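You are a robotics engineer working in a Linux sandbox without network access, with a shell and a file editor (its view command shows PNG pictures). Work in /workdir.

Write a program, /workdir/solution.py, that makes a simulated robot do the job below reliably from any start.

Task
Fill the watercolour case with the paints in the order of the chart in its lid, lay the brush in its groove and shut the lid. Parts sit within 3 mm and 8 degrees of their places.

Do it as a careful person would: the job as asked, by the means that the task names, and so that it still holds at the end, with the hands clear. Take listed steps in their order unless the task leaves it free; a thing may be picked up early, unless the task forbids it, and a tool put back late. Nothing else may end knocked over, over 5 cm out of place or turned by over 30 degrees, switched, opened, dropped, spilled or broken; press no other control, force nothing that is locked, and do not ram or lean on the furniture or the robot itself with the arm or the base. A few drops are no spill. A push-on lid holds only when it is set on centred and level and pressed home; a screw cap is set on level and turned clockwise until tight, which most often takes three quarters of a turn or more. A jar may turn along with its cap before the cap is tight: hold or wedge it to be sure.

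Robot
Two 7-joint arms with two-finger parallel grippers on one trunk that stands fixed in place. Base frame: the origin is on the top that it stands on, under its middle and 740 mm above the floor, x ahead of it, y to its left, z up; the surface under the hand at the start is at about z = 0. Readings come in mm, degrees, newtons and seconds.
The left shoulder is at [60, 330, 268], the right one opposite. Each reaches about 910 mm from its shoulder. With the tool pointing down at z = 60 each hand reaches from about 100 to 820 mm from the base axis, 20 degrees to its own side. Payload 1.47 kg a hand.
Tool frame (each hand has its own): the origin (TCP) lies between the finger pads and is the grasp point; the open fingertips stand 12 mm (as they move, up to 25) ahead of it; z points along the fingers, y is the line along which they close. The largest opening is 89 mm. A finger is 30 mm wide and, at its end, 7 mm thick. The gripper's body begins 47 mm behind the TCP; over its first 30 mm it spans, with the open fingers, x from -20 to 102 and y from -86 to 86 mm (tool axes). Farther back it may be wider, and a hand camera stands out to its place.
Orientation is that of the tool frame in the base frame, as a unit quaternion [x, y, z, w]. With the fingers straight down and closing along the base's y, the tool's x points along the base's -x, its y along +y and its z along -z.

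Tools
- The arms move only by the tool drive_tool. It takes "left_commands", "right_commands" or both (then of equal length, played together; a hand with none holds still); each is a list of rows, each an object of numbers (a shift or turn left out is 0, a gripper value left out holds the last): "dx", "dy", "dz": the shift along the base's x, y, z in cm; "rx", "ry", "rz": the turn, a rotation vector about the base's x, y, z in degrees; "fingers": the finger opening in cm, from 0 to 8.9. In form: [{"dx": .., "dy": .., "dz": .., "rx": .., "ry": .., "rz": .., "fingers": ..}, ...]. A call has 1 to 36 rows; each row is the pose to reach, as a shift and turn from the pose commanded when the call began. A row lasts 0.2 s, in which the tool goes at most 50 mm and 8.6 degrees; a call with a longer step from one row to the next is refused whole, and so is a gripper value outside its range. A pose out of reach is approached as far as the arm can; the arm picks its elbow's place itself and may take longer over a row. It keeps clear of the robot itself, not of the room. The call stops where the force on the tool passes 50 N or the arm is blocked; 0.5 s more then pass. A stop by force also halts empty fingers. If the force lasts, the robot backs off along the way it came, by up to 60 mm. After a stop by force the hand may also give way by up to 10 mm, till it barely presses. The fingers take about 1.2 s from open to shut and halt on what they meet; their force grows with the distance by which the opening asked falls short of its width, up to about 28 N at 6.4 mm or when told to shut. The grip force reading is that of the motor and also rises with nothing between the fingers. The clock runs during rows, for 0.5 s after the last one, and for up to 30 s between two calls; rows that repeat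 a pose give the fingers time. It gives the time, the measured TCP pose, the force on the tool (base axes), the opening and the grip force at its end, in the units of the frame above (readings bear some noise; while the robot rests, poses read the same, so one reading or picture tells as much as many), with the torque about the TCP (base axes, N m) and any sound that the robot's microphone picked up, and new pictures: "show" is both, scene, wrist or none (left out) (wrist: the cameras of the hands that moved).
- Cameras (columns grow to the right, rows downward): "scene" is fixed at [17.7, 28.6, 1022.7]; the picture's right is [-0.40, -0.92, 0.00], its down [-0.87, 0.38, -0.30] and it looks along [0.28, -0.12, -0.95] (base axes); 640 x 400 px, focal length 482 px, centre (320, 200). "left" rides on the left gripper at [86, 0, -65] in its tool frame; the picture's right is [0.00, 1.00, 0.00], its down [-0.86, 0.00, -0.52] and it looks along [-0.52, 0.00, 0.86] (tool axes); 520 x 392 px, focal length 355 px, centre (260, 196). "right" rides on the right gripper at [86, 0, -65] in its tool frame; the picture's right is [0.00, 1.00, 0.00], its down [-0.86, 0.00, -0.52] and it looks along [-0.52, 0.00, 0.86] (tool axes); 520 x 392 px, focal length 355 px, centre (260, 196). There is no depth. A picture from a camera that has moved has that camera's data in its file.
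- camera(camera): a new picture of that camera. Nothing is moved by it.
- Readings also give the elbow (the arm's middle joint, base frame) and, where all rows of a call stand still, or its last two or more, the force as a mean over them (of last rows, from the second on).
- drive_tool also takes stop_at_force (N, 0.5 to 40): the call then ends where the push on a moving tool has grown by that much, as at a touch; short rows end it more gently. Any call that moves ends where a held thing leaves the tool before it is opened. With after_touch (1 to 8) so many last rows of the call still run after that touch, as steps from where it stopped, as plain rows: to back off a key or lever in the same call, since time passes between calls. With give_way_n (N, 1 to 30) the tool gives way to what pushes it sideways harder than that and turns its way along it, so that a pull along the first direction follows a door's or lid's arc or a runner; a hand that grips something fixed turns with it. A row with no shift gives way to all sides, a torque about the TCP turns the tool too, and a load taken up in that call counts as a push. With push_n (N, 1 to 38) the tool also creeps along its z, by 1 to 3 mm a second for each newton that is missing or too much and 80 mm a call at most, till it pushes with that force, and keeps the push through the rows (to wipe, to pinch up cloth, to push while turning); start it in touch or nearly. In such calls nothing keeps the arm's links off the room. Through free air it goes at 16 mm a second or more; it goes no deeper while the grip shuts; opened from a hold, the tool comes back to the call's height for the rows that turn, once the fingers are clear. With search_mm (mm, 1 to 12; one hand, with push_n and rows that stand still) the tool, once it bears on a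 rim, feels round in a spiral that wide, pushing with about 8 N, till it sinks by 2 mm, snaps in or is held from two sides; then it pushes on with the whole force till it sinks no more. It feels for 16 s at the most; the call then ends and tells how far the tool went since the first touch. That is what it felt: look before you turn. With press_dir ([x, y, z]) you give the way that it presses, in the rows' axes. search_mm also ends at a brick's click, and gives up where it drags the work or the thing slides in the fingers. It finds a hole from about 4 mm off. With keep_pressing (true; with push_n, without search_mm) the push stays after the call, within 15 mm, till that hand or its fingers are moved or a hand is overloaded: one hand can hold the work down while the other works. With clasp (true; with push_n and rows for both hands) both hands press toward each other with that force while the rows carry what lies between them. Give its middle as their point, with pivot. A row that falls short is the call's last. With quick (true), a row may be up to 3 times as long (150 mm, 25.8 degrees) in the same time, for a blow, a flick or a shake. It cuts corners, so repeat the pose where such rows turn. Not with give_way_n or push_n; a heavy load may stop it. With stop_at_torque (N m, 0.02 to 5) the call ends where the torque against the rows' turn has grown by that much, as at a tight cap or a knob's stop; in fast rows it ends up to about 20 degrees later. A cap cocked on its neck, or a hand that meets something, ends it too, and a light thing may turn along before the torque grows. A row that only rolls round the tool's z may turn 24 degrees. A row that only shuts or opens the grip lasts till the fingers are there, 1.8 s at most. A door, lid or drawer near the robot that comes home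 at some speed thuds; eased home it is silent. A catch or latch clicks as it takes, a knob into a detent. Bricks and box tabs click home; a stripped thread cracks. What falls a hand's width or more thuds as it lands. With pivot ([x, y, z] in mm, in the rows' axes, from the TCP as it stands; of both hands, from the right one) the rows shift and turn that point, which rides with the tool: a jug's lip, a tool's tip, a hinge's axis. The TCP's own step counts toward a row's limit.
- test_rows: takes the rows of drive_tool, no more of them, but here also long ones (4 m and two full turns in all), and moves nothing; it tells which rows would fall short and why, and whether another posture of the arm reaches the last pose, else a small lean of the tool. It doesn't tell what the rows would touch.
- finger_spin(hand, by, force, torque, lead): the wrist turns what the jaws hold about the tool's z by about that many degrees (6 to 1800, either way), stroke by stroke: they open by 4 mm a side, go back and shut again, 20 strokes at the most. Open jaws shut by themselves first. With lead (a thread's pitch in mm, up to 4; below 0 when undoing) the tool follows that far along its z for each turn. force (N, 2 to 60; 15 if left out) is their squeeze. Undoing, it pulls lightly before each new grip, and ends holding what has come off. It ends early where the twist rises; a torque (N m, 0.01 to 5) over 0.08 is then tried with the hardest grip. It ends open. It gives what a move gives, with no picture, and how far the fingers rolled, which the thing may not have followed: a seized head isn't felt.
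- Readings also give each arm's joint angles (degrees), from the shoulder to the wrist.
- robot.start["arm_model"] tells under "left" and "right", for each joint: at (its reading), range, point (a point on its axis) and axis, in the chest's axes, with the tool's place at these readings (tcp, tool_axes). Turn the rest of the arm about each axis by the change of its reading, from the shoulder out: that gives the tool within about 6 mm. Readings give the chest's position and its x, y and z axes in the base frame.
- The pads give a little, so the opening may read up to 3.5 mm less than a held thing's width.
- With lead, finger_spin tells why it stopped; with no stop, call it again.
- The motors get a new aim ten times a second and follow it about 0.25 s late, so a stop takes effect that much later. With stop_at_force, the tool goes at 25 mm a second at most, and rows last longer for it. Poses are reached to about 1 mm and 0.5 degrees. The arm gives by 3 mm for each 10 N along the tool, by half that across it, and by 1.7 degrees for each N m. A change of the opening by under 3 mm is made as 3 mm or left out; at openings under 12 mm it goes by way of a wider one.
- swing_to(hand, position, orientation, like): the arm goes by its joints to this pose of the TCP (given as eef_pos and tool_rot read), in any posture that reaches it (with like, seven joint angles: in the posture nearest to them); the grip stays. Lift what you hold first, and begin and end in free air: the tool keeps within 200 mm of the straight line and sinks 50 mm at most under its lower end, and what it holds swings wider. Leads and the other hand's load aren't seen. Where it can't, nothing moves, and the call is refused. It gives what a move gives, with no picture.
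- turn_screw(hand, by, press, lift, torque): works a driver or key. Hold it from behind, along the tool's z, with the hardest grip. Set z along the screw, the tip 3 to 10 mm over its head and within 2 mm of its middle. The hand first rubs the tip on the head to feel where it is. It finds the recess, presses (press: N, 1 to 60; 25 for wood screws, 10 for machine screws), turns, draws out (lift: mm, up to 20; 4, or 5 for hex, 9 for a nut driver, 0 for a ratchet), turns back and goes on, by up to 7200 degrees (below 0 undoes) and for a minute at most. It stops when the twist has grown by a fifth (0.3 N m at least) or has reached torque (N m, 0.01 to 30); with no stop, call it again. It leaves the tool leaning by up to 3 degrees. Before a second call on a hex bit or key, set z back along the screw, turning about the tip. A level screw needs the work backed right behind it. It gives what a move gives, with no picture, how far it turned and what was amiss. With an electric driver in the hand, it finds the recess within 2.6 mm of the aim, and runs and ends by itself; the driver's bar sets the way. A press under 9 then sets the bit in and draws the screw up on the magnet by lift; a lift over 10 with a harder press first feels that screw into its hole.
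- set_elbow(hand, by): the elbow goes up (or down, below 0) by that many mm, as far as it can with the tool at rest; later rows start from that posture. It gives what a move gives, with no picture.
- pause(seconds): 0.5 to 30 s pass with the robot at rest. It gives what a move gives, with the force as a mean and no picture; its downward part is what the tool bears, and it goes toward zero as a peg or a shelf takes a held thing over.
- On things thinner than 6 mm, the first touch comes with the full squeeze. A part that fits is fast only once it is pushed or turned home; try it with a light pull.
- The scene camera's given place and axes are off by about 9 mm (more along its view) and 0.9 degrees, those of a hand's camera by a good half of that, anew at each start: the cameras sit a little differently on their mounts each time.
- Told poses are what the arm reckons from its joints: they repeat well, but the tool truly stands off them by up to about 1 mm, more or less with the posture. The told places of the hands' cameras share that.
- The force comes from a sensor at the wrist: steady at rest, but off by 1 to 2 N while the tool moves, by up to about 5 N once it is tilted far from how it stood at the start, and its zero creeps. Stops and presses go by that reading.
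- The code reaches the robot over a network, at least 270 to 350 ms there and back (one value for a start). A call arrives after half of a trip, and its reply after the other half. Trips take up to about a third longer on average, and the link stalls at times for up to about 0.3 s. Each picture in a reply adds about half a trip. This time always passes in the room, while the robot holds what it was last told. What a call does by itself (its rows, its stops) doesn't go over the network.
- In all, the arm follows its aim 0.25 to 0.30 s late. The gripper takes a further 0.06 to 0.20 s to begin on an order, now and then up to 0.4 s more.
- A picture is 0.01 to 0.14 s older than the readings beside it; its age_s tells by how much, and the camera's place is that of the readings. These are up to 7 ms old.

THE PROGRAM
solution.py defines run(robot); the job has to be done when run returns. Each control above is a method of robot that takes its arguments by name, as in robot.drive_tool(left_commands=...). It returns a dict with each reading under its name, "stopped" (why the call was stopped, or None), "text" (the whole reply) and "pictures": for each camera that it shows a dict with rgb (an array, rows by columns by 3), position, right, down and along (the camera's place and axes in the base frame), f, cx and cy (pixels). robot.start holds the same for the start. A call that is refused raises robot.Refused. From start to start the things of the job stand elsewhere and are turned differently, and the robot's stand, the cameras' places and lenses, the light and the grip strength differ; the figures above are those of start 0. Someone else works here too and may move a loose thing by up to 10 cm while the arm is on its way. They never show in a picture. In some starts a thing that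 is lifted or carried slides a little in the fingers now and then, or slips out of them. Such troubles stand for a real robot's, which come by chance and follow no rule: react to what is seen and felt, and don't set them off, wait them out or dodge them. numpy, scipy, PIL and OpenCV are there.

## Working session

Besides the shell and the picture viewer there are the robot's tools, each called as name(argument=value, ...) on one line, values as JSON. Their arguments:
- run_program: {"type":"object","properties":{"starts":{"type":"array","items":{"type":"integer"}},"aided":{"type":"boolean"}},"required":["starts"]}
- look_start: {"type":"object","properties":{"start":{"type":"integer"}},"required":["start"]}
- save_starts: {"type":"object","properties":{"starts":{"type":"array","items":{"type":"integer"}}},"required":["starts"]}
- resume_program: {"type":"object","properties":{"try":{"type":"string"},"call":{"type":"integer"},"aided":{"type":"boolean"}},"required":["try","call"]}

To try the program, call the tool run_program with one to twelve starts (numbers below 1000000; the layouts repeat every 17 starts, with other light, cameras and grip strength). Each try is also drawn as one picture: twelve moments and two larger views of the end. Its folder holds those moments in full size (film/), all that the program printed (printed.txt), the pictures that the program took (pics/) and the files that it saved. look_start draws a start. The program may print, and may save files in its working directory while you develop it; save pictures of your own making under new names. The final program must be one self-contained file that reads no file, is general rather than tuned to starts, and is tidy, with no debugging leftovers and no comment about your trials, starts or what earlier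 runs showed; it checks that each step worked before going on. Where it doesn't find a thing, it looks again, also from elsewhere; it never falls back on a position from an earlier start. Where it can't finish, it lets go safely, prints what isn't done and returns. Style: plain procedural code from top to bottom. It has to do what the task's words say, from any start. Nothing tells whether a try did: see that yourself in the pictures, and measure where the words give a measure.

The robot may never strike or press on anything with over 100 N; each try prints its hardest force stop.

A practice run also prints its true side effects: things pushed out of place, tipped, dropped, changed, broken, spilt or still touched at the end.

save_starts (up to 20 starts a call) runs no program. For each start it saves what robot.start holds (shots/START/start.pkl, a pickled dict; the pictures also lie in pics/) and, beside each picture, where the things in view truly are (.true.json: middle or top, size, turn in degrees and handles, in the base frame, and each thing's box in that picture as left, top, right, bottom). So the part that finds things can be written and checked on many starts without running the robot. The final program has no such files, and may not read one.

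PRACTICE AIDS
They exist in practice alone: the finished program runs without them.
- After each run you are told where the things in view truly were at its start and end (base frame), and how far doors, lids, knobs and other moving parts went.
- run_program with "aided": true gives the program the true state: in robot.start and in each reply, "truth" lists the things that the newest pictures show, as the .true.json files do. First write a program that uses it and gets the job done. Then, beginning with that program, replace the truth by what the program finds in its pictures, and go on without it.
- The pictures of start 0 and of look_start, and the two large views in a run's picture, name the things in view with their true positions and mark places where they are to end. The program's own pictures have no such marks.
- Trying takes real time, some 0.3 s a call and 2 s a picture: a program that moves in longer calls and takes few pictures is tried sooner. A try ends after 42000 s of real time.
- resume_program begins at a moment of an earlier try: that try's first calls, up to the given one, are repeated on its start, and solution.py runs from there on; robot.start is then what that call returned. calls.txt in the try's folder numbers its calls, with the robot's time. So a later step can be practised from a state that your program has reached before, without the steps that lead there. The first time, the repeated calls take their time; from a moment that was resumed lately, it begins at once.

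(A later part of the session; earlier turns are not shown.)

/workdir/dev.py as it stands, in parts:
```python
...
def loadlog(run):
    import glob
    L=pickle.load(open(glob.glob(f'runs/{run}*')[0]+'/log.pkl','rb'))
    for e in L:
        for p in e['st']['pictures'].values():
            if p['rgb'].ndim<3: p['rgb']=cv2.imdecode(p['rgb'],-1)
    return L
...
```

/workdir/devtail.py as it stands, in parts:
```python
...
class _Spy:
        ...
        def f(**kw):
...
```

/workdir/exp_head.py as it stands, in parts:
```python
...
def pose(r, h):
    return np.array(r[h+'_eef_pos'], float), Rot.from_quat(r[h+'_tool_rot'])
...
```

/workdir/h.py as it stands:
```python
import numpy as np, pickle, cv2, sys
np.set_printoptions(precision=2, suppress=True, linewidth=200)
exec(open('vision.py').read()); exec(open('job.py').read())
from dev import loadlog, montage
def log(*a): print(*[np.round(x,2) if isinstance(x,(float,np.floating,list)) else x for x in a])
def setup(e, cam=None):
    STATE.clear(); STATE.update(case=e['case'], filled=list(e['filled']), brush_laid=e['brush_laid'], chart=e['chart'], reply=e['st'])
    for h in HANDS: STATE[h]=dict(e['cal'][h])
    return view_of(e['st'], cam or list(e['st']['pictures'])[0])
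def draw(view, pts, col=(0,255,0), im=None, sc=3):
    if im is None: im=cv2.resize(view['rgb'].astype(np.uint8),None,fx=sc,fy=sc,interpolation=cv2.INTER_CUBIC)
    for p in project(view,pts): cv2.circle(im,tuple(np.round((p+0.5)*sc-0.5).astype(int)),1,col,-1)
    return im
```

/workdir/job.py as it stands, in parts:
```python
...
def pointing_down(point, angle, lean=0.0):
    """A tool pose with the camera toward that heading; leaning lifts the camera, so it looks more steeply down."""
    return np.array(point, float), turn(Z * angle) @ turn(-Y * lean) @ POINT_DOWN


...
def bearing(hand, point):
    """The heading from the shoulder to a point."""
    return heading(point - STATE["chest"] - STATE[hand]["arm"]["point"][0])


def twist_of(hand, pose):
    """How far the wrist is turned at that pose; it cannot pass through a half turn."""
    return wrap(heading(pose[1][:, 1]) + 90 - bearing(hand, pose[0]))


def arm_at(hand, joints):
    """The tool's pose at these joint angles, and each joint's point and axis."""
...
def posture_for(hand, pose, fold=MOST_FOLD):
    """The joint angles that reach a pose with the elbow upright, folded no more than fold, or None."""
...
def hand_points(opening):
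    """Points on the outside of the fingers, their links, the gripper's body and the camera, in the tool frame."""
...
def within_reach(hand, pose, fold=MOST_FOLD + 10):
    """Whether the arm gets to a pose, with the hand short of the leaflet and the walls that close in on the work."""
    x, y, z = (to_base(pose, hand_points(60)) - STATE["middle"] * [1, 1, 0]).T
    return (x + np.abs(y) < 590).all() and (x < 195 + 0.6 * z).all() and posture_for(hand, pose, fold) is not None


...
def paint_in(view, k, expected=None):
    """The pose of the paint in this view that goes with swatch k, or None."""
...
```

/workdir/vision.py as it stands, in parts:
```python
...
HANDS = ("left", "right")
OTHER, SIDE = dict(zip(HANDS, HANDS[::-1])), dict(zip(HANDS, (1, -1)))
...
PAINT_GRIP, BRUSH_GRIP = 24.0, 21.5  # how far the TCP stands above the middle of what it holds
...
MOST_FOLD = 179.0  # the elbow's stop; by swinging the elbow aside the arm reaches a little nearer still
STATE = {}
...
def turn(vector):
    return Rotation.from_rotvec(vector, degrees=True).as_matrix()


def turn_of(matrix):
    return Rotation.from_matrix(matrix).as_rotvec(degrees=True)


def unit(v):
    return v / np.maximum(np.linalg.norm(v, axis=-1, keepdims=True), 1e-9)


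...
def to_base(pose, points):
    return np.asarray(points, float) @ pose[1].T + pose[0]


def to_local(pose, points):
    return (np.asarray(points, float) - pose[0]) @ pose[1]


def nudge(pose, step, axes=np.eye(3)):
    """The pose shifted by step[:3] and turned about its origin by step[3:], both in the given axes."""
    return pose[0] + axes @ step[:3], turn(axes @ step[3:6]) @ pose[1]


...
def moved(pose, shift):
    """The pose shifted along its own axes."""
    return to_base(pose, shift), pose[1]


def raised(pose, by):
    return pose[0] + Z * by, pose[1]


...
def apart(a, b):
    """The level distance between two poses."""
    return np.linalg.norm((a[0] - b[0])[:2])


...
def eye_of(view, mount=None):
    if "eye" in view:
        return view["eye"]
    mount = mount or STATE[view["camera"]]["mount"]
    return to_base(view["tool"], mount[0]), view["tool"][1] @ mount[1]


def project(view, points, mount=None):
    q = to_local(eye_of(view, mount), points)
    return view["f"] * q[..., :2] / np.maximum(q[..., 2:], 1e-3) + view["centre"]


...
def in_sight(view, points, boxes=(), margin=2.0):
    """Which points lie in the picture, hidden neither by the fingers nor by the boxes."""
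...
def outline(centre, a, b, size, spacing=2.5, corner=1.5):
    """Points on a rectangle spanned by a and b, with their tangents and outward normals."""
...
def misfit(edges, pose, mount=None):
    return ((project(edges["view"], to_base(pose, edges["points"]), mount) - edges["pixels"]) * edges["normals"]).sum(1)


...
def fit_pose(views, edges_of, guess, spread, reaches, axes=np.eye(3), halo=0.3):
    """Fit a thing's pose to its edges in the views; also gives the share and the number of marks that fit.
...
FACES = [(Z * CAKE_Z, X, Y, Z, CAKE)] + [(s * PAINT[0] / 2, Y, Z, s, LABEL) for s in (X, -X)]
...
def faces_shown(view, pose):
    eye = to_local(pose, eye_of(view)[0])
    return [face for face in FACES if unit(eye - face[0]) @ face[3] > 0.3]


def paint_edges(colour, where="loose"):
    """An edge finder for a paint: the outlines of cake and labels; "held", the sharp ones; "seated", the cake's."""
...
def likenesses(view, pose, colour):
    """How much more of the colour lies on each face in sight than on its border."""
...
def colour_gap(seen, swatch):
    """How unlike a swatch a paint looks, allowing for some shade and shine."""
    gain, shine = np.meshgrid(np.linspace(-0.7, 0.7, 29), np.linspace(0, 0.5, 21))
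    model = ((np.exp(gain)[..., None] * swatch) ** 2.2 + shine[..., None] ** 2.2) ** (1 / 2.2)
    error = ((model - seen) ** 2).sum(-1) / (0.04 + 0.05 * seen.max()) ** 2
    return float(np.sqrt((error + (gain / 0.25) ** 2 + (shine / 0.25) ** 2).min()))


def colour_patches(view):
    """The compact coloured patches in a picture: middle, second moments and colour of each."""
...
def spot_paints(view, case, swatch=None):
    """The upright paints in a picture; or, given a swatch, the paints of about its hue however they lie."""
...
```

```bash
cd /workdir && cat > t29.py <<'E'
exec(open('h.py').read())
L=loadlog('025_start12'); v=setup(L[197])
STATE['chest']=np.array(L[197]['st']['chest position']); STATE['middle']=STATE['case'][0]
print(STATE['case'][0], STATE['left']['arm']['range'])
for hand,spot in (('left',(294,132)),('left',(330,200)),('right',(330,-380)),('right',(330,-480))):
  print(hand,spot)
  for lean in (58,45,35,-20,-35,-45):
    row=''
    for angle in range(-180,180,15):
        low = moved(pointing_down(np.r_[spot, 3], angle, lean), -Z * PAINT_GRIP)
        x, y, z = (to_base(low, hand_points(60)) - STATE["middle"] * [1, 1, 0]).T
        a=(x + np.abs(y) < 590).all() and (x < 195 + 0.6 * z).all()
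        p=posture_for(hand, low, MOST_FOLD) is not None
        row+=' %s%s%s '%('w' if a else '-','p' if p else '-', 'z' if to_base(raised(low,14), hand_points(44))[:,2].min()>9 else '-')
    print('%4d'%lean,row)
print('    ',''.join('%4d '%a for a in range(-180,180,15)))
E
python3 t29.py; grep -v hardest runs/025_start12/log.txt | awk '$1+0>2020 && $1+0<2045' | cut -c1-250
```

```text
[ 302.18 -109.49   25.  ] [[-175.  175.]
 [-116.  118.]
 [-175.  175.]
 [  -3.  181.]
 [-175.  175.]
 [ -95.  178.]
 [-175.  175.]]
left (294, 132)
  58  w--  w--  w--  w--  w--  w--  w--  w--  w--  w--  w--  w--  w--  w--  w--  w--  w--  w--  w--  w--  w--  w--  w--  w-- 
  45  w--  w--  w--  w--  w--  w--  w--  w--  w--  w--  w--  w--  w--  w--  w--  w--  w--  w--  w--  w--  w--  w--  w--  w-- 
  35  w--  w--  w--  wp-  wp-  wp-  wp-  wp-  w--  w--  w--  wp-  wp-  wp-  wp-  wp-  wp-  w--  w--  w--  w--  w--  w--  w-- 
 -20  wp-  wp-  wp-  wp-  wp-  wp-  wp-  wp-  wp-  wp-  wp-  wp-  wp-  wp-  wp-  wp-  wp-  wp-  wp-  wp-  wp-  w--  wp-  wp- 
 -35  wp-  wp-  wp-  wp-  wp-  wp-  wp-  wp-  wp-  wp-  wp-  wp-  wp-  wp-  wp-  wp-  wp-  wp-  wp-  wp-  wp-  w--  w--  wp- 
 -45  wp-  wp-  wp-  wp-  wp-  wp-  wp-  wp-  wp-  wp-  wp-  wp-  wp-  wp-  wp-  wp-  wp-  wp-  wp-  wp-  wp-  w--  w--  wp- 
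left (330, 200)
  58  ---  ---  ---  ---  ---  ---  ---  w--  w--  w--  w--  w--  w--  w--  w--  w--  w--  w--  w--  w--  w--  w--  w--  w-- 
  45  w--  ---  ---  ---  ---  ---  w--  w--  w--  w--  w--  w--  w--  w--  w--  w--  w--  w--  w--  w--  w--  w--  w--  w-- 
  35  w--  w--  w--  w--  wp-  wp-  wp-  wp-  wp-  w--  w--  w--  wp-  wp-  wp-  wp-  wp-  wp-  w--  w--  w--  w--  w--  w-- 
 -20  wp-  wp-  wp-  wp-  wp-  wp-  wp-  wp-  wp-  wp-  wp-  wp-  wp-  wp-  wp-  wp-  wp-  wp-  wp-  wp-  wp-  wp-  w--  wp- 
 -35  wp-  wp-  wp-  wp-  wp-  wp-  wp-  wp-  wp-  wp-  wp-  wp-  wp-  wp-  wp-  wp-  wp-  wp-  wp-  wp-  wp-  wp-  w--  w-- 
 -45  wp-  wp-  wp-  wp-  wp-  wp-  wp-  wp-  wp-  wp-  wp-  wp-  wp-  -p-  -p-  -p-  -p-  -p-  wp-  wp-  wp-  wp-  w--  w-- 
right (330, -380)
  58  w--  w--  w--  w--  w--  w--  w--  w--  w--  w--  w--  w--  w--  w--  w--  w--  w--  w--  w--  ---  ---  ---  ---  --- 
  45  w--  w--  w--  w--  w--  w--  w--  w--  w--  w--  w--  w--  w--  w--  w--  w--  w--  w--  w--  w--  w--  w--  w--  w-- 
  35  w--  w--  w--  w--  w--  wp-  wp-  wp-  wp-  wp-  w--  w--  w--  wp-  wp-  wp-  wp-  wp-  w--  w--  w--  w--  w--  w-- 
 -20  w--  wp-  wp-  wp-  wp-  wp-  wp-  wp-  wp-  wp-  wp-  wp-  wp-  wp-  wp-  wp-  wp-  wp-  wp-  wp-  wp-  wp-  wp-  w-- 
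 -35  w--  wp-  wp-  wp-  wp-  wp-  wp-  wp-  wp-  wp-  wp-  wp-  wp-  wp-  wp-  wp-  wp-  wp-  wp-  wp-  wp-  wp-  w--  w-- 
 -45  w--  wp-  wp-  wp-  wp-  wp-  wp-  wp-  wp-  wp-  wp-  wp-  wp-  wp-  wp-  wp-  wp-  wp-  wp-  wp-  wp-  wp-  w--  w-- 
right (330, -480)
  58  ---  ---  w--  w--  w--  w--  w--  w--  w--  w--  w--  w--  w--  w--  w--  w--  w--  ---  ---  ---  ---  ---  ---  --- 
  45  ---  ---  w--  w--  w--  w--  w--  w--  w--  w--  w--  w--  w--  w--  w--  w--  w--  ---  ---  ---  ---  ---  ---  --- 
  35  ---  w--  w--  wp-  wp-  wp-  wp-  wp-  wp-  w--  w--  w--  wp-  wp-  wp-  wp-  wp-  wp-  ---  ---  ---  ---  ---  --- 
 -20  wp-  wp-  wp-  wp-  wp-  wp-  wp-  wp-  wp-  wp-  wp-  wp-  wp-  wp-  wp-  wp-  wp-  wp-  wp-  wp-  wp-  wp-  w--  wp- 
 -35  wp-  wp-  wp-  wp-  wp-  wp-  -p-  -p-  -p-  -p-  -p-  -p-  -p-  wp-  wp-  wp-  wp-  wp-  wp-  wp-  wp-  wp-  w--  wp- 
 -45  wp-  wp-  wp-  wp-  wp-  -p-  -p-  -p-  -p-  -p-  -p-  -p-  -p-  -p-  wp-  wp-  wp-  wp-  wp-  wp-  wp-  w--  w--  w-- 
     -180 -165 -150 -135 -120 -105  -90  -75  -60  -45  -30  -15    0   15   30   45   60   75   90  105  120  135  150  165 
2022.7 pick left 0.74
2028.0    pic 197 call 778 ['left'] [('green', [318.0, 149.0, 147.0], 7.0, 148)]
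2030.3 SET DOWN [294. 132.   9.] 58.00
2040.0 HUNT paint 6 [319.64 149.3   74.38]
2040.0    ! call 782 swing_to ['left q [  31  -11   -2  147    8   54 -149]']
2041.3    pic 198 call 783 ['left'] [('green', [313.0, 148.0, 17.0], 7.0, 180)]
```

```bash
cd /workdir && cat > t29.py <<'E'
exec(open('h.py').read())
L=loadlog('025_start12'); v=setup(L[197])
STATE['chest']=np.array(L[197]['st']['chest position']); STATE['middle']=STATE['case'][0]
def ik(hand,pose,q3=0):
    arm = STATE[hand]["arm"]
    signs = arm["axis"][:, 2]
    joints = np.array([bearing(hand, pose[0]) * signs[0], 0, q3, 115, 0, 65, twist_of(hand, pose) * signs[6]])
    for _ in range(45):
        tool, links = arm_at(hand, joints)
        error = np.r_[(pose[0] - tool[0]) / 5, turn_of(pose[1] @ tool[1].T)]
        if np.abs(error).max() < 0.05:
            return joints
        moves = np.array([np.r_[np.radians(np.cross(axis, tool[0] - point)) / 5, axis] for point, axis in links])
        step = np.linalg.lstsq(np.delete(moves, 2, 0).T, error, rcond=1e-3)[0]
        joints = joints + np.insert(step / max(1, np.abs(step).max() / 25), 2, 0)
for hand,spot in (('left',(294,132)),('right',(330,-380))):
  for lean in (58,45):
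    for angle in range(-180,180,30):
        low = moved(pointing_down(np.r_[spot, 19], angle, lean), -Z * PAINT_GRIP)
        q=ik(hand,low)
        print(hand,lean,angle,None if q is None else q.round(), round(twist_of(hand,low)))
E
python3 t29.py
```

```text
left 58 -180 [  23.   36.    0.  112.   20.   88. -168.] -142
left 58 -150 [  12.   28.    0.  127.   36.   77. -163.] -113
left 58 -120 [   4.   18.    0.  146.   56.   66. -164.] -84
left 58 -90 [   2.    7.    0.  164.   86.   58. -169.] -53
left 58 -60 [  15.   -3.    0.  179.  133.   55. -177.] -21
left 58 -30 [  60.   62.    0.  174.   27. -108.   26.] 11
left 58 0 [ 77.   4.   0. 169. -99.  57. 172.] 43
left 58 30 [ 78.  15.   0. 151. -65.  63. 165.] 74
left 58 60 [ 71.  25.   0. 133. -42.  74. 163.] 104
left 58 90 [ 61.  34.   0. 116. -24.  85. 166.] 133
left 58 120 [ 49.  39.   0. 105. -10.  93. 174.] 161
left 58 150 [  36.   40.    0.  104.    5.   94. -177.] -170
left 45 -180 [  26.   24.    0.  124.   19.   74. -166.] -142
left 45 -150 [  17.   17.    0.  136.   35.   65. -159.] -113
left 45 -120 [  12.    7.    0.  152.   56.   54. -155.] -83
left 45 -90 [  15.   -3.    0.  166.   87.   43. -155.] -52
left 45 -60 [  31.  -11.    0.  174.  138.   31. -164.] -21
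left 45 -30 [ 59.  34.   0. 182.  20. -78.  17.] 11
left 45 0 [  61.   -7.    0.  170. -101.   39.  156.] 42
left 45 30 [ 69.   4.   0. 157. -64.  51. 155.] 73
left 45 60 [ 66.  14.   0. 141. -41.  62. 158.] 103
left 45 90 [ 58.  22.   0. 127. -23.  72. 164.] 133
left 45 120 [ 48.  27.   0. 119.  -9.  78. 173.] 161
left 45 150 [  36.   28.    0.  117.    5.   79. -176.] -170
right 58 -180 [ -6.  36.   0. 112.  -5.  90. 177.] -170
right 58 -150 [  8.  32.   0. 120. -19.  85. 169.] -142
right 58 -120 [ 20.  25.   0. 133. -34.  76. 165.] -113
right 58 -90 [ 29.  15.   0. 150. -54.  66. 166.] -84
right 58 -60 [ 33.   5.   0. 168. -82.  59. 171.] -53
right 58 -30 [  22.   -7.    0.  184. -127.   56.  177.] -21
right 58 0 [ 12. -97.   0. 228.  51. -14. -44.] 11
right 58 30 [ -54.    1.    0.  173.   93.   58. -173.] 43
right 58 60 [ -52.   12.    0.  156.   62.   63. -167.] 75
right 58 90 [ -44.   22.    0.  138.   40.   73. -165.] 105
right 58 120 [ -32.   30.    0.  123.   23.   82. -168.] 134
right 58 150 [ -19.   35.    0.  113.    9.   89. -174.] 162
right 45 -180 [ -6.  24.   0. 125.  -5.  76. 177.] -170
right 45 -150 [  5.  20.   0. 131. -18.  72. 168.] -142
right 45 -120 [ 15.  13.   0. 142. -34.  64. 161.] -113
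right 45 -90 [ 21.   4.   0. 157. -54.  54. 158.] -83
right 45 -60 [ 19.  -8.   0. 172. -84.  44. 156.] -52
right 45 -30 [  -0.  -19.    0.  180. -136.   30.  162.] -21
right 45 0 [-11. -98.   0. 219.  28.  16. -35.] 11
right 45 30 [ -36.  -12.    0.  176.   97.   40. -156.] 43
right 45 60 [ -42.    0.    0.  162.   62.   51. -157.] 74
right 45 90 [ -38.   11.    0.  147.   39.   61. -160.] 104
right 45 120 [ -29.   18.    0.  134.   23.   70. -165.] 133
right 45 150 [ -18.   23.    0.  126.    9.   76. -174.] 162
```

```bash
cd /workdir && grep -v hardest runs/025_start12/log.txt | awk '/SPOIL 2/{f=1} f{print} /FAILED 2/{exit}' | cut -c1-220 | head -70
```

```text
 322.6 SPOIL 2 left True
 324.3    pic 22 call 95 ['left'] [('red', [313.0, -114.0, 33.0], -166.0, 91)]
 325.7 HUNT paint 3 [ 298.06 -122.76   95.8 ]
 329.3    ! call 97 swing_to ['right q [-20 -28   0 151   0  57  60]']
 337.6    ! call 101 swing_to ['right q [ 12 -47  -1 160   6  63 -58]']
 343.6    ! call 104 swing_to ['left q [ 22 -26   1 149   0  57 -60]', 'right q [  35  -29    0  145    8   72 -134]']
 344.9    pic 23 call 105 ['right'] 
 346.6 seen 2 [305.4  -63.31  29.71] [-0.  0.  1.] [0.86 0.42 0.19] [3.  0.9 2.2 6.6 7.4 6.5 2.6 5.2 7.4] 54.83
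 346.6 seen 2 [ 311.27 -113.62   35.46] [-0.98 -0.18  0.08] [0.65 0.12 0.08] [5.2 3.  0.9 6.8 8.2 7.3 3.4 6.6 8.6] 42.97
 349.3    pic 24 call 107 ['right'] 
 351.6 seen 2 [ 311.12 -115.04   29.24] [-1. -0. -0.] [0.7  0.21 0.22] [4.6 2.5 1.  5.7 6.9 6.4 2.8 4.9 7.3] 49.96
 351.6 seen 2 [ 398.6  -290.38   11.51] [ 0.05 -0.    1.  ] [0.53 0.35 0.21] [3.2 2.5 2.5 4.7 5.8 4.4 0.9 4.2 5.8] 30.77
 351.6    pic 25 call 108 ['right'] 
 353.8 pick fit [ 311.97 -114.05   31.55] 25.75 [-1.   -0.05  0.01] 0.51 [np.float32(0.488113), np.float32(0.52412283)]
 353.8 seen 2 [ 310.08 -111.12   34.27] [-1.   -0.    0.03] [0.54 0.12 0.09] [5.2 3.1 1.5 6.1 7.7 6.7 2.8 6.7 8.2] 29.07
 369.0    ! call 116 swing_to ['left q [ 47  -6   2 135   0  51  54]']
 373.9    pic 26 call 119 ['left'] 
 375.8 seen 2 [ 311.43 -116.38   27.23] [-1. -0. -0.] [0.64 0.1  0.08] [5.4 3.2 0.8 6.8 8.2 7.4 3.6 6.8 8.7] 45.82
 375.8    ! call 120 drive_tool ['left q [ 58  19   3 118  -1  44 164]']
 375.8    pic 27 call 120 ['left'] 
 377.8 pick fit [ 312.12 -114.34   32.78] 23.61 [-1.   -0.05  0.01] 0.58 [np.float32(0.5526969), np.float32(0.9140615)]
 377.8 seen 2 [307.21 -62.16  27.03] [ 0. -0.  1.] [0.93 0.37 0.08] [3.6 0.7 2.5 7.8 8.5 7.7 3.5 6.5 8.6] 57.17
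 377.8 seen 2 [ 313.43 -114.77   32.04] [-0.97  0.22 -0.01] [0.65 0.08 0.05] [5.7 3.4 1.  7.1 8.6 7.7 3.9 7.2 9. ] 39.18
 388.1    ! call 126 swing_to ['left q [ 57  12   6 119  -2  49 -19]']
 393.3    pic 28 call 129 ['left'] 
 395.2 seen 2 [307.68 -60.77  23.44] [-0.01 -0.02  1.  ] [0.75 0.36 0.18] [3.1 1.3 2.  6.2 7.1 6.1 2.1 5.  7.1] 78.29
 395.2 seen 2 [ 312.64 -116.03   33.49] [-0.97 -0.14 -0.22] [0.66 0.2  0.2 ] [4.6 2.5 1.1 5.7 7.  6.3 2.6 5.1 7.3] 41.40
 395.2 seen 2 [378.64  88.24  16.58] [-0.02 -0.01 -1.  ] [0.56 0.33 0.37] [4.  3.  2.3 3.3 4.7 4.1 1.8 2.9 5. ] 13.01
 407.7    pic 29 call 135 ['right'] 
 409.8 seen 2 [ 311.33 -115.06   29.28] [-1. -0. -0.] [0.69 0.21 0.22] [4.6 2.5 1.1 5.7 6.9 6.3 2.8 4.9 7.2] 52.89
 409.8 seen 2 [ 398.58 -290.43   11.61] [0.05 0.   1.  ] [0.54 0.36 0.22] [3.1 2.5 2.5 4.7 5.8 4.4 1.  4.1 5.8] 31.06
 409.8    pic 30 call 136 ['right'] 
 412.1 pick fit [ 311.98 -114.13   31.71] 21.51 [-1.   -0.06  0.01] 0.53 [np.float32(0.5409819), np.float32(0.5856751)]
 412.1 HUNT paint 3 [ 312.64 -116.03   33.49]
 417.7    pic 31 call 139 ['right'] 
 419.2 seen 2 [305.3  -63.39  30.02] [-0.   -0.01  1.  ] [0.74 0.32 0.09] [3.4 1.1 2.3 6.9 7.9 6.8 2.5 5.9 7.9] 48.82
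 419.2 seen 2 [382.03  93.4    6.68] [-0.04 -0.    1.  ] [0.86 0.63 0.78] [4.4 4.1 4.2 3.3 4.8 5.5 4.1 0.9 4.8] 20.99
 430.0    ! call 145 swing_to ['right q [ 29 -34   0 152   3  64  55]']
 433.8    pic 32 call 147 ['right'] 
 435.7 seen 2 [ 307.22 -100.44   35.12] [-0.13  0.16 -0.98] [0.8  0.27 0.28] [4.4 2.2 1.  5.8 6.9 6.4 3.1 4.6 7.2] 35.22
 435.7 seen 2 [306.95 -67.8   35.17] [0.19 0.05 0.98] [0.93 0.6  0.35] [2.2 1.7 2.7 5.8 6.7 5.7 2.9 4.  6.5] 34.86
 438.2    ! call 149 swing_to ['right q [ -6 -36   0 155   3  62  76]']
 443.6    pic 33 call 152 ['left'] 
 445.4 seen 2 [306.44 -61.65  24.87] [-0.   -0.01  1.  ] [0.96 0.4  0.11] [3.4 0.7 2.5 7.7 8.5 7.6 3.5 6.3 8.5] 56.47
 445.4 seen 2 [372.63  60.76  21.72] [-1.   -0.    0.02] [0.69 0.41 0.47] [3.7 2.7 2.1 3.5 4.7 4.3 2.3 2.2 5. ] 8.84
 453.9    pic 34 call 157 ['left'] 
 455.9 seen 2 [378.34  87.31  16.88] [-0.  0.  1.] [0.89 0.51 0.58] [3.7 2.6 2.2 4.1 5.3 5.2 3.1 1.7 5.5] 19.30
 455.9    pic 35 call 158 ['left'] 
 457.9 pick fit [371.58  64.5   23.99] 124.45 [-1.    0.03  0.04] 0.39 [np.float32(-0.032409176), np.float32(0.18873018)]
 457.9 seen 2 [378.18  87.87  16.95] [ 0.01 -0.    1.  ] [0.58 0.35 0.41] [4.  3.1 2.4 3.1 4.4 4.  1.9 2.6 4.7] 27.92
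 457.9 seen 2 [377.79 105.82  14.82] [-1.    0.   -0.03] [0.8  0.43 0.48] [3.7 2.4 1.9 4.2 5.2 4.8 2.7 2.4 5.4] 8.55
 468.2    pic 36 call 164 ['left'] 
 469.8    pic 37 call 165 ['left'] 
 471.7 pick fit [376.52 101.58  17.98] 74.58 [-1.    0.01 -0.06] 0.48 [np.float32(0.07636185), np.float32(-0.034590527)]
 471.7 seen 2 [377.34  87.71  16.48] [ 0.04 -0.   -1.  ] [0.55 0.33 0.37] [4.  3.  2.3 3.3 4.6 4.1 1.8 2.9 4.9] 14.41
 471.7 HUNT paint 3 [377.79 105.82  14.82]
 476.9    pic 38 call 168 ['left'] 
 478.4 seen 2 [379.21  87.    12.53] [-0.    0.01  1.  ] [0.77 0.48 0.57] [3.7 2.8 2.3 3.4 4.5 4.4 2.7 1.5 4.8] 13.86
 482.9    pic 39 call 171 ['left'] 
 484.7 seen 2 [377.63  90.15  12.73] [-0.02  0.    1.  ] [0.96 0.57 0.65] [3.7 2.7 2.6 4.4 5.7 5.7 3.5 1.5 5.8] 22.80
 493.3    pic 40 call 176 ['left'] 
 494.8 seen 2 [304.64 -71.15  32.35] [ 0.14 -0.11 -0.98] [1.08 0.67 0.36] [2.2 1.7 3.1 6.7 7.6 6.6 3.6 4.6 7.3] 17.80
 494.8 seen 2 [312.06 -44.52  37.41] [-0.91  0.1   0.41] [1.06 0.65 0.35] [2.2 1.7 3.1 6.6 7.5 6.5 3.5 4.6 7.3] 16.24
 506.9    ! call 183 swing_to ['left q [ 46 -26   0 147  -9  60 -80]']
 510.0    pic 41 call 185 ['left'] 
 511.5    pic 42 call 186 ['left'] 
 513.6    ! call 187 swing_to ['left q [  33  -21   -1  139    7   72 -145]']
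 515.5    pic 43 call 188 ['left'] 
 517.6 seen 2 [566.58  58.54  24.76] [ 0.03  1.   -0.02] [0.86 0.56 0.54] [3.1 2.3 2.2 4.2 5.3 4.8 2.7 1.9 5.3] 3.10
 517.6 FAILED 2 paint 3 lies out of reach
```

```bash
cd /workdir && cat > t30.py <<'E'
exec(open('h.py').read())
L=loadlog('025_start12')
ims=[]
for a,b in ((24,25),(26,27)):
    v0=setup(L[a]); v1=setup(L[b]); STATE.update(spares=[],misses=[],places={})
    sw=STATE['chart'][2]
    seen=paint_in(v0,2)
    pose, share, _ = fit_pose([v0,v1], paint_edges(sw), seen, [5, 5, 6, 10, 10, 3], (8, 4, 2))
    print(pose, share)
    for v in (v0,v1):
        e=paint_edges(sw)(v,pose,2)[0]
        r=misfit(e,pose)
        print(e['sought'],len(r),(abs(r)<0.9).sum())
        sc=6
        im=draw(v,np.concatenate([to_base(pose,outline(m,a_,b_,s,1.3)[:,0]) for m,a_,b_,n,s in faces_shown(v,pose)]),sc=sc)
        for p in e['pixels']: cv2.circle(im,tuple(np.round((p+0.5)*sc-0.5).astype(int)),2,(0,0,255),-1)
        c=(project(v,pose[0])*sc).astype(int); h=330
        im=np.pad(im,((h,h),(h,h),(0,0)))[c[1]:c[1]+2*h,c[0]:c[0]+2*h]
        ims.append(im)
cv2.imwrite('o.png',np.vstack([np.hstack(ims[:2]),np.hstack(ims[2:])])[...,::-1])
E
python3 t30.py
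```

```text
seen 2 [ 311.12 -115.04   29.24] [-1. -0. -0.] [0.7  0.21 0.22] [4.6 2.5 1.  5.7 6.9 6.4 2.8] 49.96
seen 2 [ 398.6  -290.38   11.51] [ 0.05 -0.    1.  ] [0.53 0.35 0.21] [3.2 2.5 2.5 4.7 5.8 4.4 0.9] 30.77
(array([ 313.19, -113.58,   32.82]), array([[ 0.23, -0.93, -0.29],
       [ 0.06, -0.29,  0.96],
       [-0.97, -0.23, -0.01]])) 0.8651685393258427
54 54 53
124 117 115
seen 2 [ 311.43 -116.38   27.23] [-1. -0. -0.] [0.64 0.1  0.08] [5.4 3.2 0.8 6.8 8.2 7.4 3.6] 45.82
(array([ 313.3 , -113.53,   33.02]), array([[ 0.21, -0.93, -0.29],
       [ 0.1 , -0.27,  0.96],
       [-0.97, -0.23,  0.04]])) 0.7903225806451613
54 54 54
124 115 94
```

View /workdir/o.png

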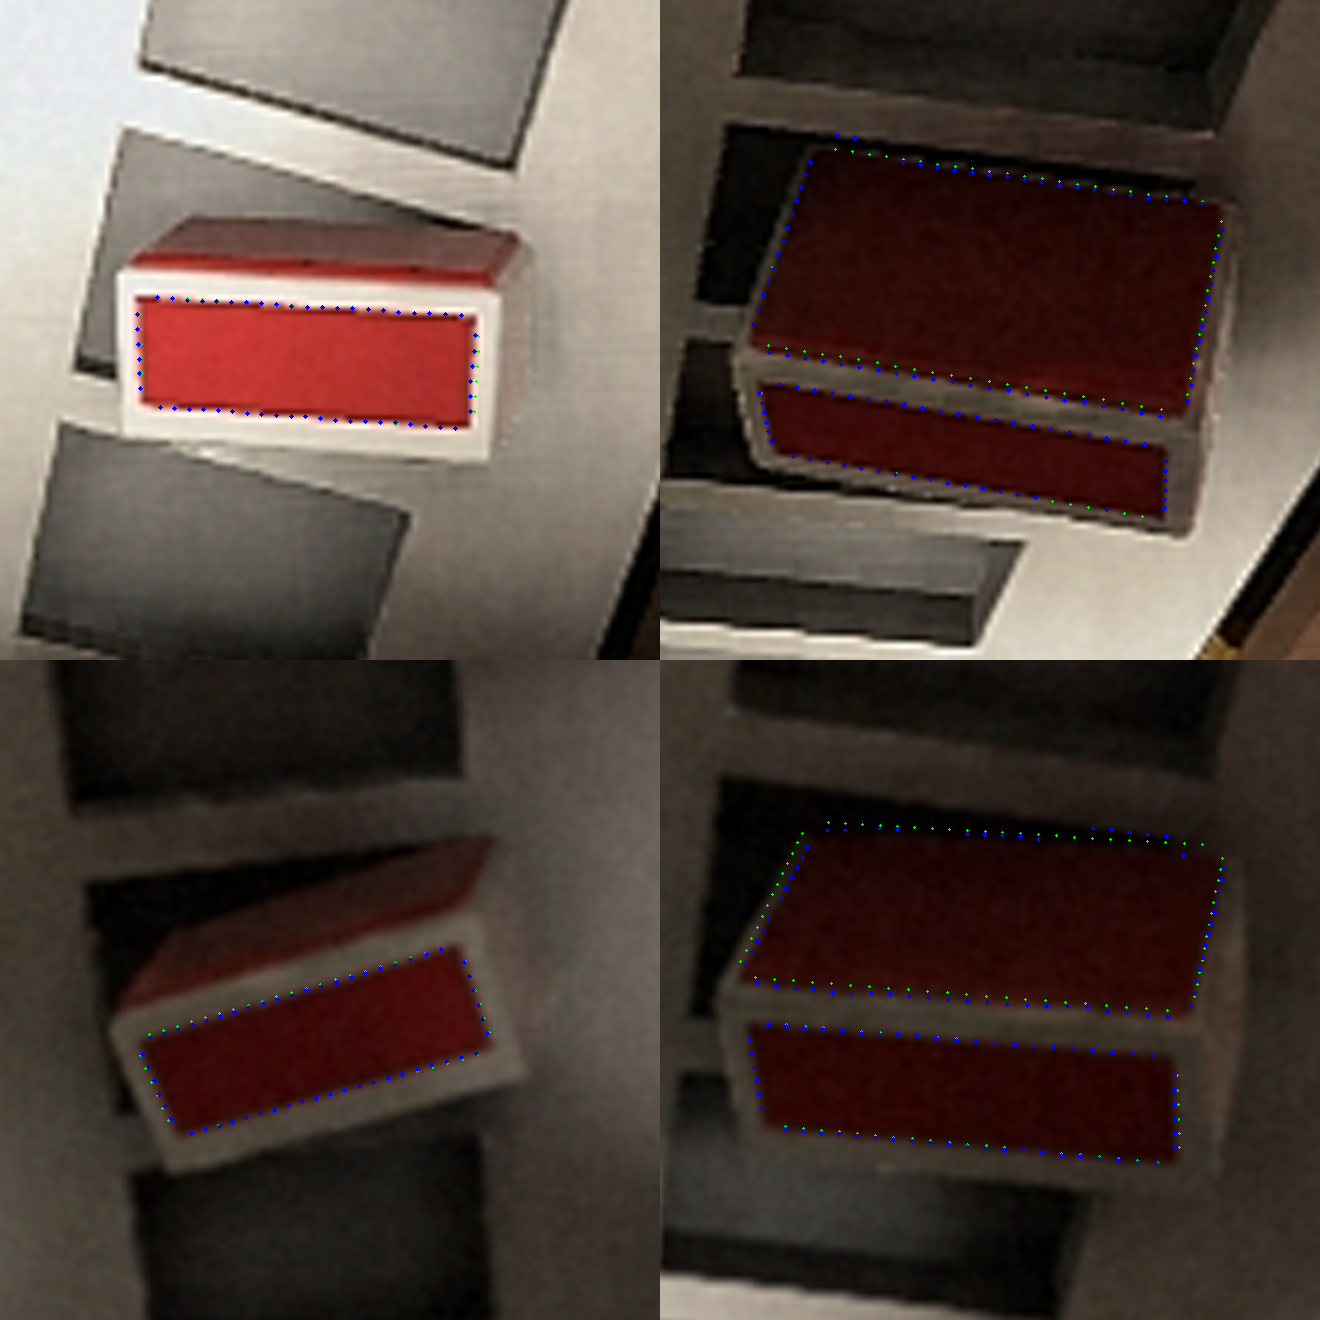

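```bash
cd /workdir && cat > t30.py <<'E'
exec(open('h.py').read())
import time
L=loadlog('025_start12')
ims=[]
def refit(views, swatch, seen):
    best = None, 0
    tilts = [(0, 0, 1.5), (0, 0, 12)] + [(x, y, 15) for x, y in ((25, 0), (-25, 0), (0, 25), (0, -25))]
    for x, y, lean in tilts:
        pose, share, _ = fit_pose(views, paint_edges(swatch), nudge(seen, np.array([0,0,0,x,y,0.])), [5, 5, 6, lean, lean, 6], (12, 8, 4, 2))
        print('   ',x,y,lean,pose[0],pose[1][:,2],round(share,2), np.round(likenesses(views[1],pose,swatch),2))
        if share>best[1]+0.05: best=pose,share
    return best
for a,b in ((141,142),(144,145),(147,148),(155,156)):
    v0=setup(L[a]); v1=setup(L[b]); STATE.update(spares=[],misses=[],places={})
    sw=STATE['chart'][4]
    seen=paint_in(v0,4)
    t=time.time()
    if seen is None: continue
    pose, share= refit([v0,v1],sw,seen)
    print(pose[0], share,time.time()-t)
    for v in (v0,v1):
        e=paint_edges(sw)(v,pose,2)[0]
        sc=4
        im=draw(v,np.concatenate([to_base(pose,outline(m,a_,b_,s,1.3)[:,0]) for m,a_,b_,n,s in faces_shown(v,pose)]),sc=sc)
        for p in e['pixels']: cv2.circle(im,tuple(np.round((p+0.5)*sc-0.5).astype(int)),2,(255,0,0),-1)
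        c=(project(v,pose[0])*sc).astype(int); h=200
        im=np.pad(im,((h,h),(h,h),(0,0)))[c[1]:c[1]+2*h,c[0]:c[0]+2*h]
        ims.append(im)
cv2.imwrite('o.png',np.vstack([np.hstack(ims[::2]),np.hstack(ims[1::2])])[...,::-1])
E
python3 t30.py
```

```text
seen 4 [308.01 -85.41  30.45] [-0.12 -0.27  0.96] [0.15 0.27 0.62] [8.6 7.9 7.2 3.6 0.7 5.6 6. ] 30.64
    0 0 1.5 [307.81 -85.16  31.79] [-0.26 -0.14  0.95] 0.53 [ 0.4  -0.04]
    0 0 12 [308.14 -85.33  31.14] [-0.3  -0.12  0.95] 0.55 [ 0.4  -0.04]
    25 0 15 [307.91 -84.85  33.67] [-0.35 -0.13  0.93] 0.53 [ 0.43 -0.07]
    -25 0 15 [306.94 -88.76  33.99] [-0.12  0.53  0.84] 1.0 [0.54]
    0 25 15 [306.9  -88.74  33.98] [-0.12  0.53  0.84] 1.0 [0.54]
    0 -25 15 [308.42 -85.32  31.31] [-0.35 -0.12  0.93] 0.64 [ 0.41 -0.06]
[306.94 -88.76  33.99] 1.0 0.2718997001647949
seen 4 [306.35 -86.34  28.9 ] [ 0. -0.  1.] [0.18 0.31 0.69] [8.4 7.8 7.1 3.8 0.6 5.7 6.1] 40.29
    0 0 1.5 [306.12 -86.35  28.92] [0.05 0.02 1.  ] 0.51 [ 0.29 -0.01]
    0 0 12 [307.16 -89.08  32.58] [-0.12  0.52  0.85] 1.0 [0.67]
    25 0 15 [307.23 -89.03  32.63] [-0.12  0.52  0.85] 0.96 [0.67]
    -25 0 15 [307.16 -89.09  32.58] [-0.12  0.52  0.85] 1.0 [0.67]
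    0 25 15 [307.23 -89.04  32.62] [-0.12  0.52  0.85] 0.97 [0.67]
    0 -25 15 [307.24 -89.03  32.62] [-0.13  0.52  0.85] 0.97 [0.67]
[307.16 -89.08  32.58] 1.0 0.25789427757263184
```

View /workdir/o.png

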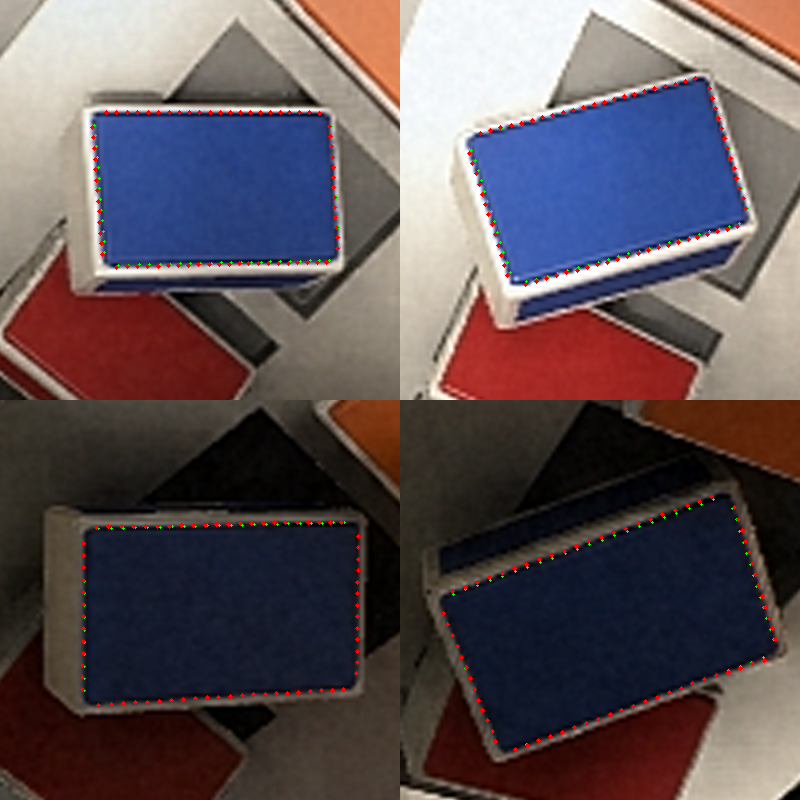

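```bash
cd /workdir && cat > t29.py <<'E'
exec(open('h.py').read())
L=loadlog('025_start12'); v=setup(L[197])
STATE['chest']=np.array(L[197]['st']['chest position']); STATE['middle']=STATE['case'][0]
print('              ',''.join('%5d'%a for a in range(-180,180,30)))
for cy in (-110,100):
 STATE['middle']=np.array([300,cy,25.])
 for hand in HANDS:
  for dx,dy in ((30,260),(-60,200),(100,200),(-40,380)):
    spot=(300+dx,cy+dy*SIDE[hand]); row=''
    for angle in range(-180,180,30):
        ok=[lean for lean in (58,50,45,41,37,33) if within_reach(hand,moved(pointing_down(np.r_[spot, 3], angle, lean), -Z * PAINT_GRIP),MOST_FOLD)]
        row+='%5d'%(ok[0] if ok else 0)
    print('%5s %4d %4d'%(hand,*spot),row)
E
python3 t29.py; grep -v hardest runs/025_start12/log.txt | awk '$1+0>1935 && $1+0<2085' | grep -E "seen|HUNT|pic " | cut -c1-200
```

```text
                -180 -150 -120  -90  -60  -30    0   30   60   90  120  150
 left  330  150     0    0   41   41   33    0   37   41   41    0    0    0
 left  240   90     0   37   37   37    0   33   37   37    0    0    0    0
 left  400   90     0   41   50   45   37   50   41   50   50   37    0    0
 left  260  270     0    0    0   33    0    0    0    0   33    0    0    0
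right  330 -370     0    0    0   37   37   33    0   37   37   33    0    0
right  240 -310     0    0    0    0    0    0    0    0    0   33    0    0
right  400 -310     0    0    0   41   41   37   41   33   41   41   33    0
right  260 -490     0    0   33   37    0    0   37   37   33    0    0    0
 left  330  360     0    0    0   33   37   37    0   33   37   37    0    0
 left  240  300     0    0    0   33    0    0    0    0    0    0    0    0
 left  400  300     0    0   33   41   41   33   41   37   41   41    0    0
 left  260  480     0    0    0    0   33   37   37    0   33   37   33    0
right  330 -160     0    0    0    0   37   41   37    0   33   41   41    0
right  240 -100     0    0    0    0    0   37   37   33    0   37   37   33
right  400 -100     0    0    0   37   50   50   41   50   37   45   50   41
right  260 -280     0    0    0    0   33    0    0    0    0   33    0    0
1935.2    pic 188 call 731 ['left'] [('green', [308.0, 73.0, 17.0], 62.0, 180)]
1936.8 HUNT paint 6 [299.65  13.03  86.64]
1942.8    pic 189 call 735 ['left'] 
1948.8    pic 190 call 738 ['left'] 
1958.6    pic 191 call 743 ['left'] 
1973.7    pic 192 call 751 ['left'] 
1976.7    pic 193 call 753 ['left'] 
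2000.7    pic 194 call 765 ['right'] 
2002.3 seen 5 [308.22  72.95  16.02] [-0.  0. -1.] [0.3  0.46 0.22] [4.7 5.2 5.1 4.8 5.2 1.6 3.3 5.7 4.4] 9.85
2015.6    pic 195 call 772 ['left'] 
2017.9    pic 196 call 773 ['left'] 
2028.0    pic 197 call 778 ['left'] [('green', [318.0, 149.0, 147.0], 7.0, 148)]
2040.0 HUNT paint 6 [319.64 149.3   74.38]
2041.3    pic 198 call 783 ['left'] [('green', [313.0, 148.0, 17.0], 7.0, 180)]
2047.8    pic 199 call 786 ['left'] 
2059.9    pic 200 call 792 ['left'] 
2073.3    pic 201 call 799 ['left'] 
2075.7 seen 5 [316.97 148.61  13.88] [-0.02  0.   -1.  ] [0.16 0.25 0.14] [7.9 6.9 6.1 4.8 5.5 2.4 3.4 9.2 5.2] 8.24
2077.4    pic 202 call 801 ['left'] 
2079.6    pic 203 call 802 ['left'] 
```

```bash
cd /workdir && cat > t31.py <<'E'
exec(open('h.py').read())
L=loadlog('025_start12')
ims=[]
for i in list(range(189,197))+list(range(198,204))+[226,227,228,229]:
    v=setup(L[i]); STATE.update(spares=[],misses=[],places={})
    pose=(np.array([308,73,16.5]),turn(Z*62)@turn(Y*180)) if i<197 else (np.array([313.5,148.3,16.5]),turn(Z*7)@turn(Y*180))
    sc=3
    im=draw(v,np.zeros((0,3)),sc=sc)
    c=(project(v,pose[0])*sc).astype(int); h=130
    if not in_sight(v,pose[0][None])[0]: print(i,'out'); continue
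    ps=[p for p in spot_paints(v,STATE['case'],STATE['chart'][5]) if apart(p['pose'],pose)<20]
    pt=[p for p in colour_patches(v) if np.linalg.norm(p[0]-c/sc)<30]
    print(i,[round(float(unit(to_local(pose,eye_of(v)[0])-f[0])@f[3]),2) for f in FACES],'patches',[(p[3],p[2].round()) for p in pt],[(p['pose'][1][2,2].round(1),round(p['worth'],1),p['colour'],round(colour_gap(p['colour'],STATE['chart'][5]),1)) for p in ps])
    im=np.pad(im,((h,h),(h,h),(0,0)))[c[1]:c[1]+2*h,c[0]:c[0]+2*h].copy()
    cv2.putText(im,str(i),(5,20),0,0.6,(255,255,0),2)
    ims.append(im)
while len(ims)%6: ims.append(ims[0]*0)
print(STATE['chart'][5])
cv2.imwrite('o.png',np.vstack([np.hstack(ims[i:i+6]) for i in range(0,len(ims),6)])[...,::-1])
E
python3 t31.py
```

```text
189 [-0.92, 0.31, -0.36] patches [] []
190 [-0.7, 0.63, -0.67] patches [(np.int32(94), array([30., 49., 23.], dtype=float32)), (np.int32(116), array([31., 49., 23.], dtype=float32))] []
191 [-0.88, -0.45, 0.39] patches [(np.int32(99), array([22., 27., 13.], dtype=float32)), (np.int32(138), array([23., 28., 14.], dtype=float32)), (np.int32(177), array([24., 28., 15.], dtype=float32)), (np.int32(223), array([25., 28., 17.], dtype=float32)), (np.int32(704), array([222., 240., 263.], dtype=float32))] []
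192 [-0.76, 0.45, -0.5] patches [(np.int32(58), array([56., 69., 41.], dtype=float32)), (np.int32(92), array([58., 69., 42.], dtype=float32)), (np.int32(595), array([216., 233., 255.], dtype=float32))] []
193 [-0.83, 0.2, -0.25] patches [(np.int32(552), array([230., 248., 271.], dtype=float32))] []
194 [-0.82, 0.57, -0.6] patches [(np.int32(148), array([44., 69., 36.], dtype=float32)), (np.int32(182), array([44., 70., 36.], dtype=float32)), (np.int32(855), array([223., 246., 275.], dtype=float32))] [(np.float64(-1.0), np.float32(9.8), array([0.3 , 0.46, 0.22], dtype=float32), 1.6)]
195 [-0.96, 0.22, -0.32] patches [(np.int32(143), array([43., 53., 31.], dtype=float32))] []
196 [-0.58, 0.81, -0.85] patches [(np.int32(1077), array([12., 26.,  9.], dtype=float32))] [(np.float64(-1.0), np.float32(24.1), array([0.17, 0.4 , 0.12], dtype=float32), 1.5)]
198 [-0.95, 0.28, -0.34] patches [] []
199 [-0.79, 0.02, -0.08] patches [] []
200 [-0.79, -0.13, 0.06] patches [] []
201 [-0.8, 0.59, -0.63] patches [(np.int32(107), array([28., 43., 24.], dtype=float32)), (np.int32(146), array([28., 44., 24.], dtype=float32)), (np.int32(212), array([30., 46., 27.], dtype=float32))] [(np.float64(-1.0), np.float32(8.2), array([0.16, 0.25, 0.14], dtype=float32), 2.4)]
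202 [-0.97, 0.2, -0.31] patches [(np.int32(144), array([34., 45., 32.], dtype=float32)), (np.int32(219), array([36., 47., 34.], dtype=float32)), (np.int32(2023), array([229., 247., 270.], dtype=float32))] []
203 [-0.58, 0.81, -0.85] patches [(np.int32(871), array([10., 23.,  8.], dtype=float32)), (np.int32(1154), array([10., 22.,  8.], dtype=float32)), (np.int32(1818), array([12., 24.,  9.], dtype=float32))] [(np.float64(-1.0), np.float32(23.2), array([0.16, 0.4 , 0.13], dtype=float32), 1.4)]
226 [-0.95, 0.28, -0.34] patches [] []
227 [-0.79, 0.02, -0.09] patches [] []
228 [-0.79, -0.13, 0.06] patches [] []
229 [-0.8, 0.59, -0.63] patches [(np.int32(101), array([25., 41., 22.], dtype=float32)), (np.int32(148), array([26., 42., 23.], dtype=float32)), (np.int32(216), array([29., 44., 25.], dtype=float32))] [(np.float64(-1.0), np.float32(7.9), array([0.14, 0.24, 0.13], dtype=float32), 2.5)]
[0.15 0.5  0.22]
```

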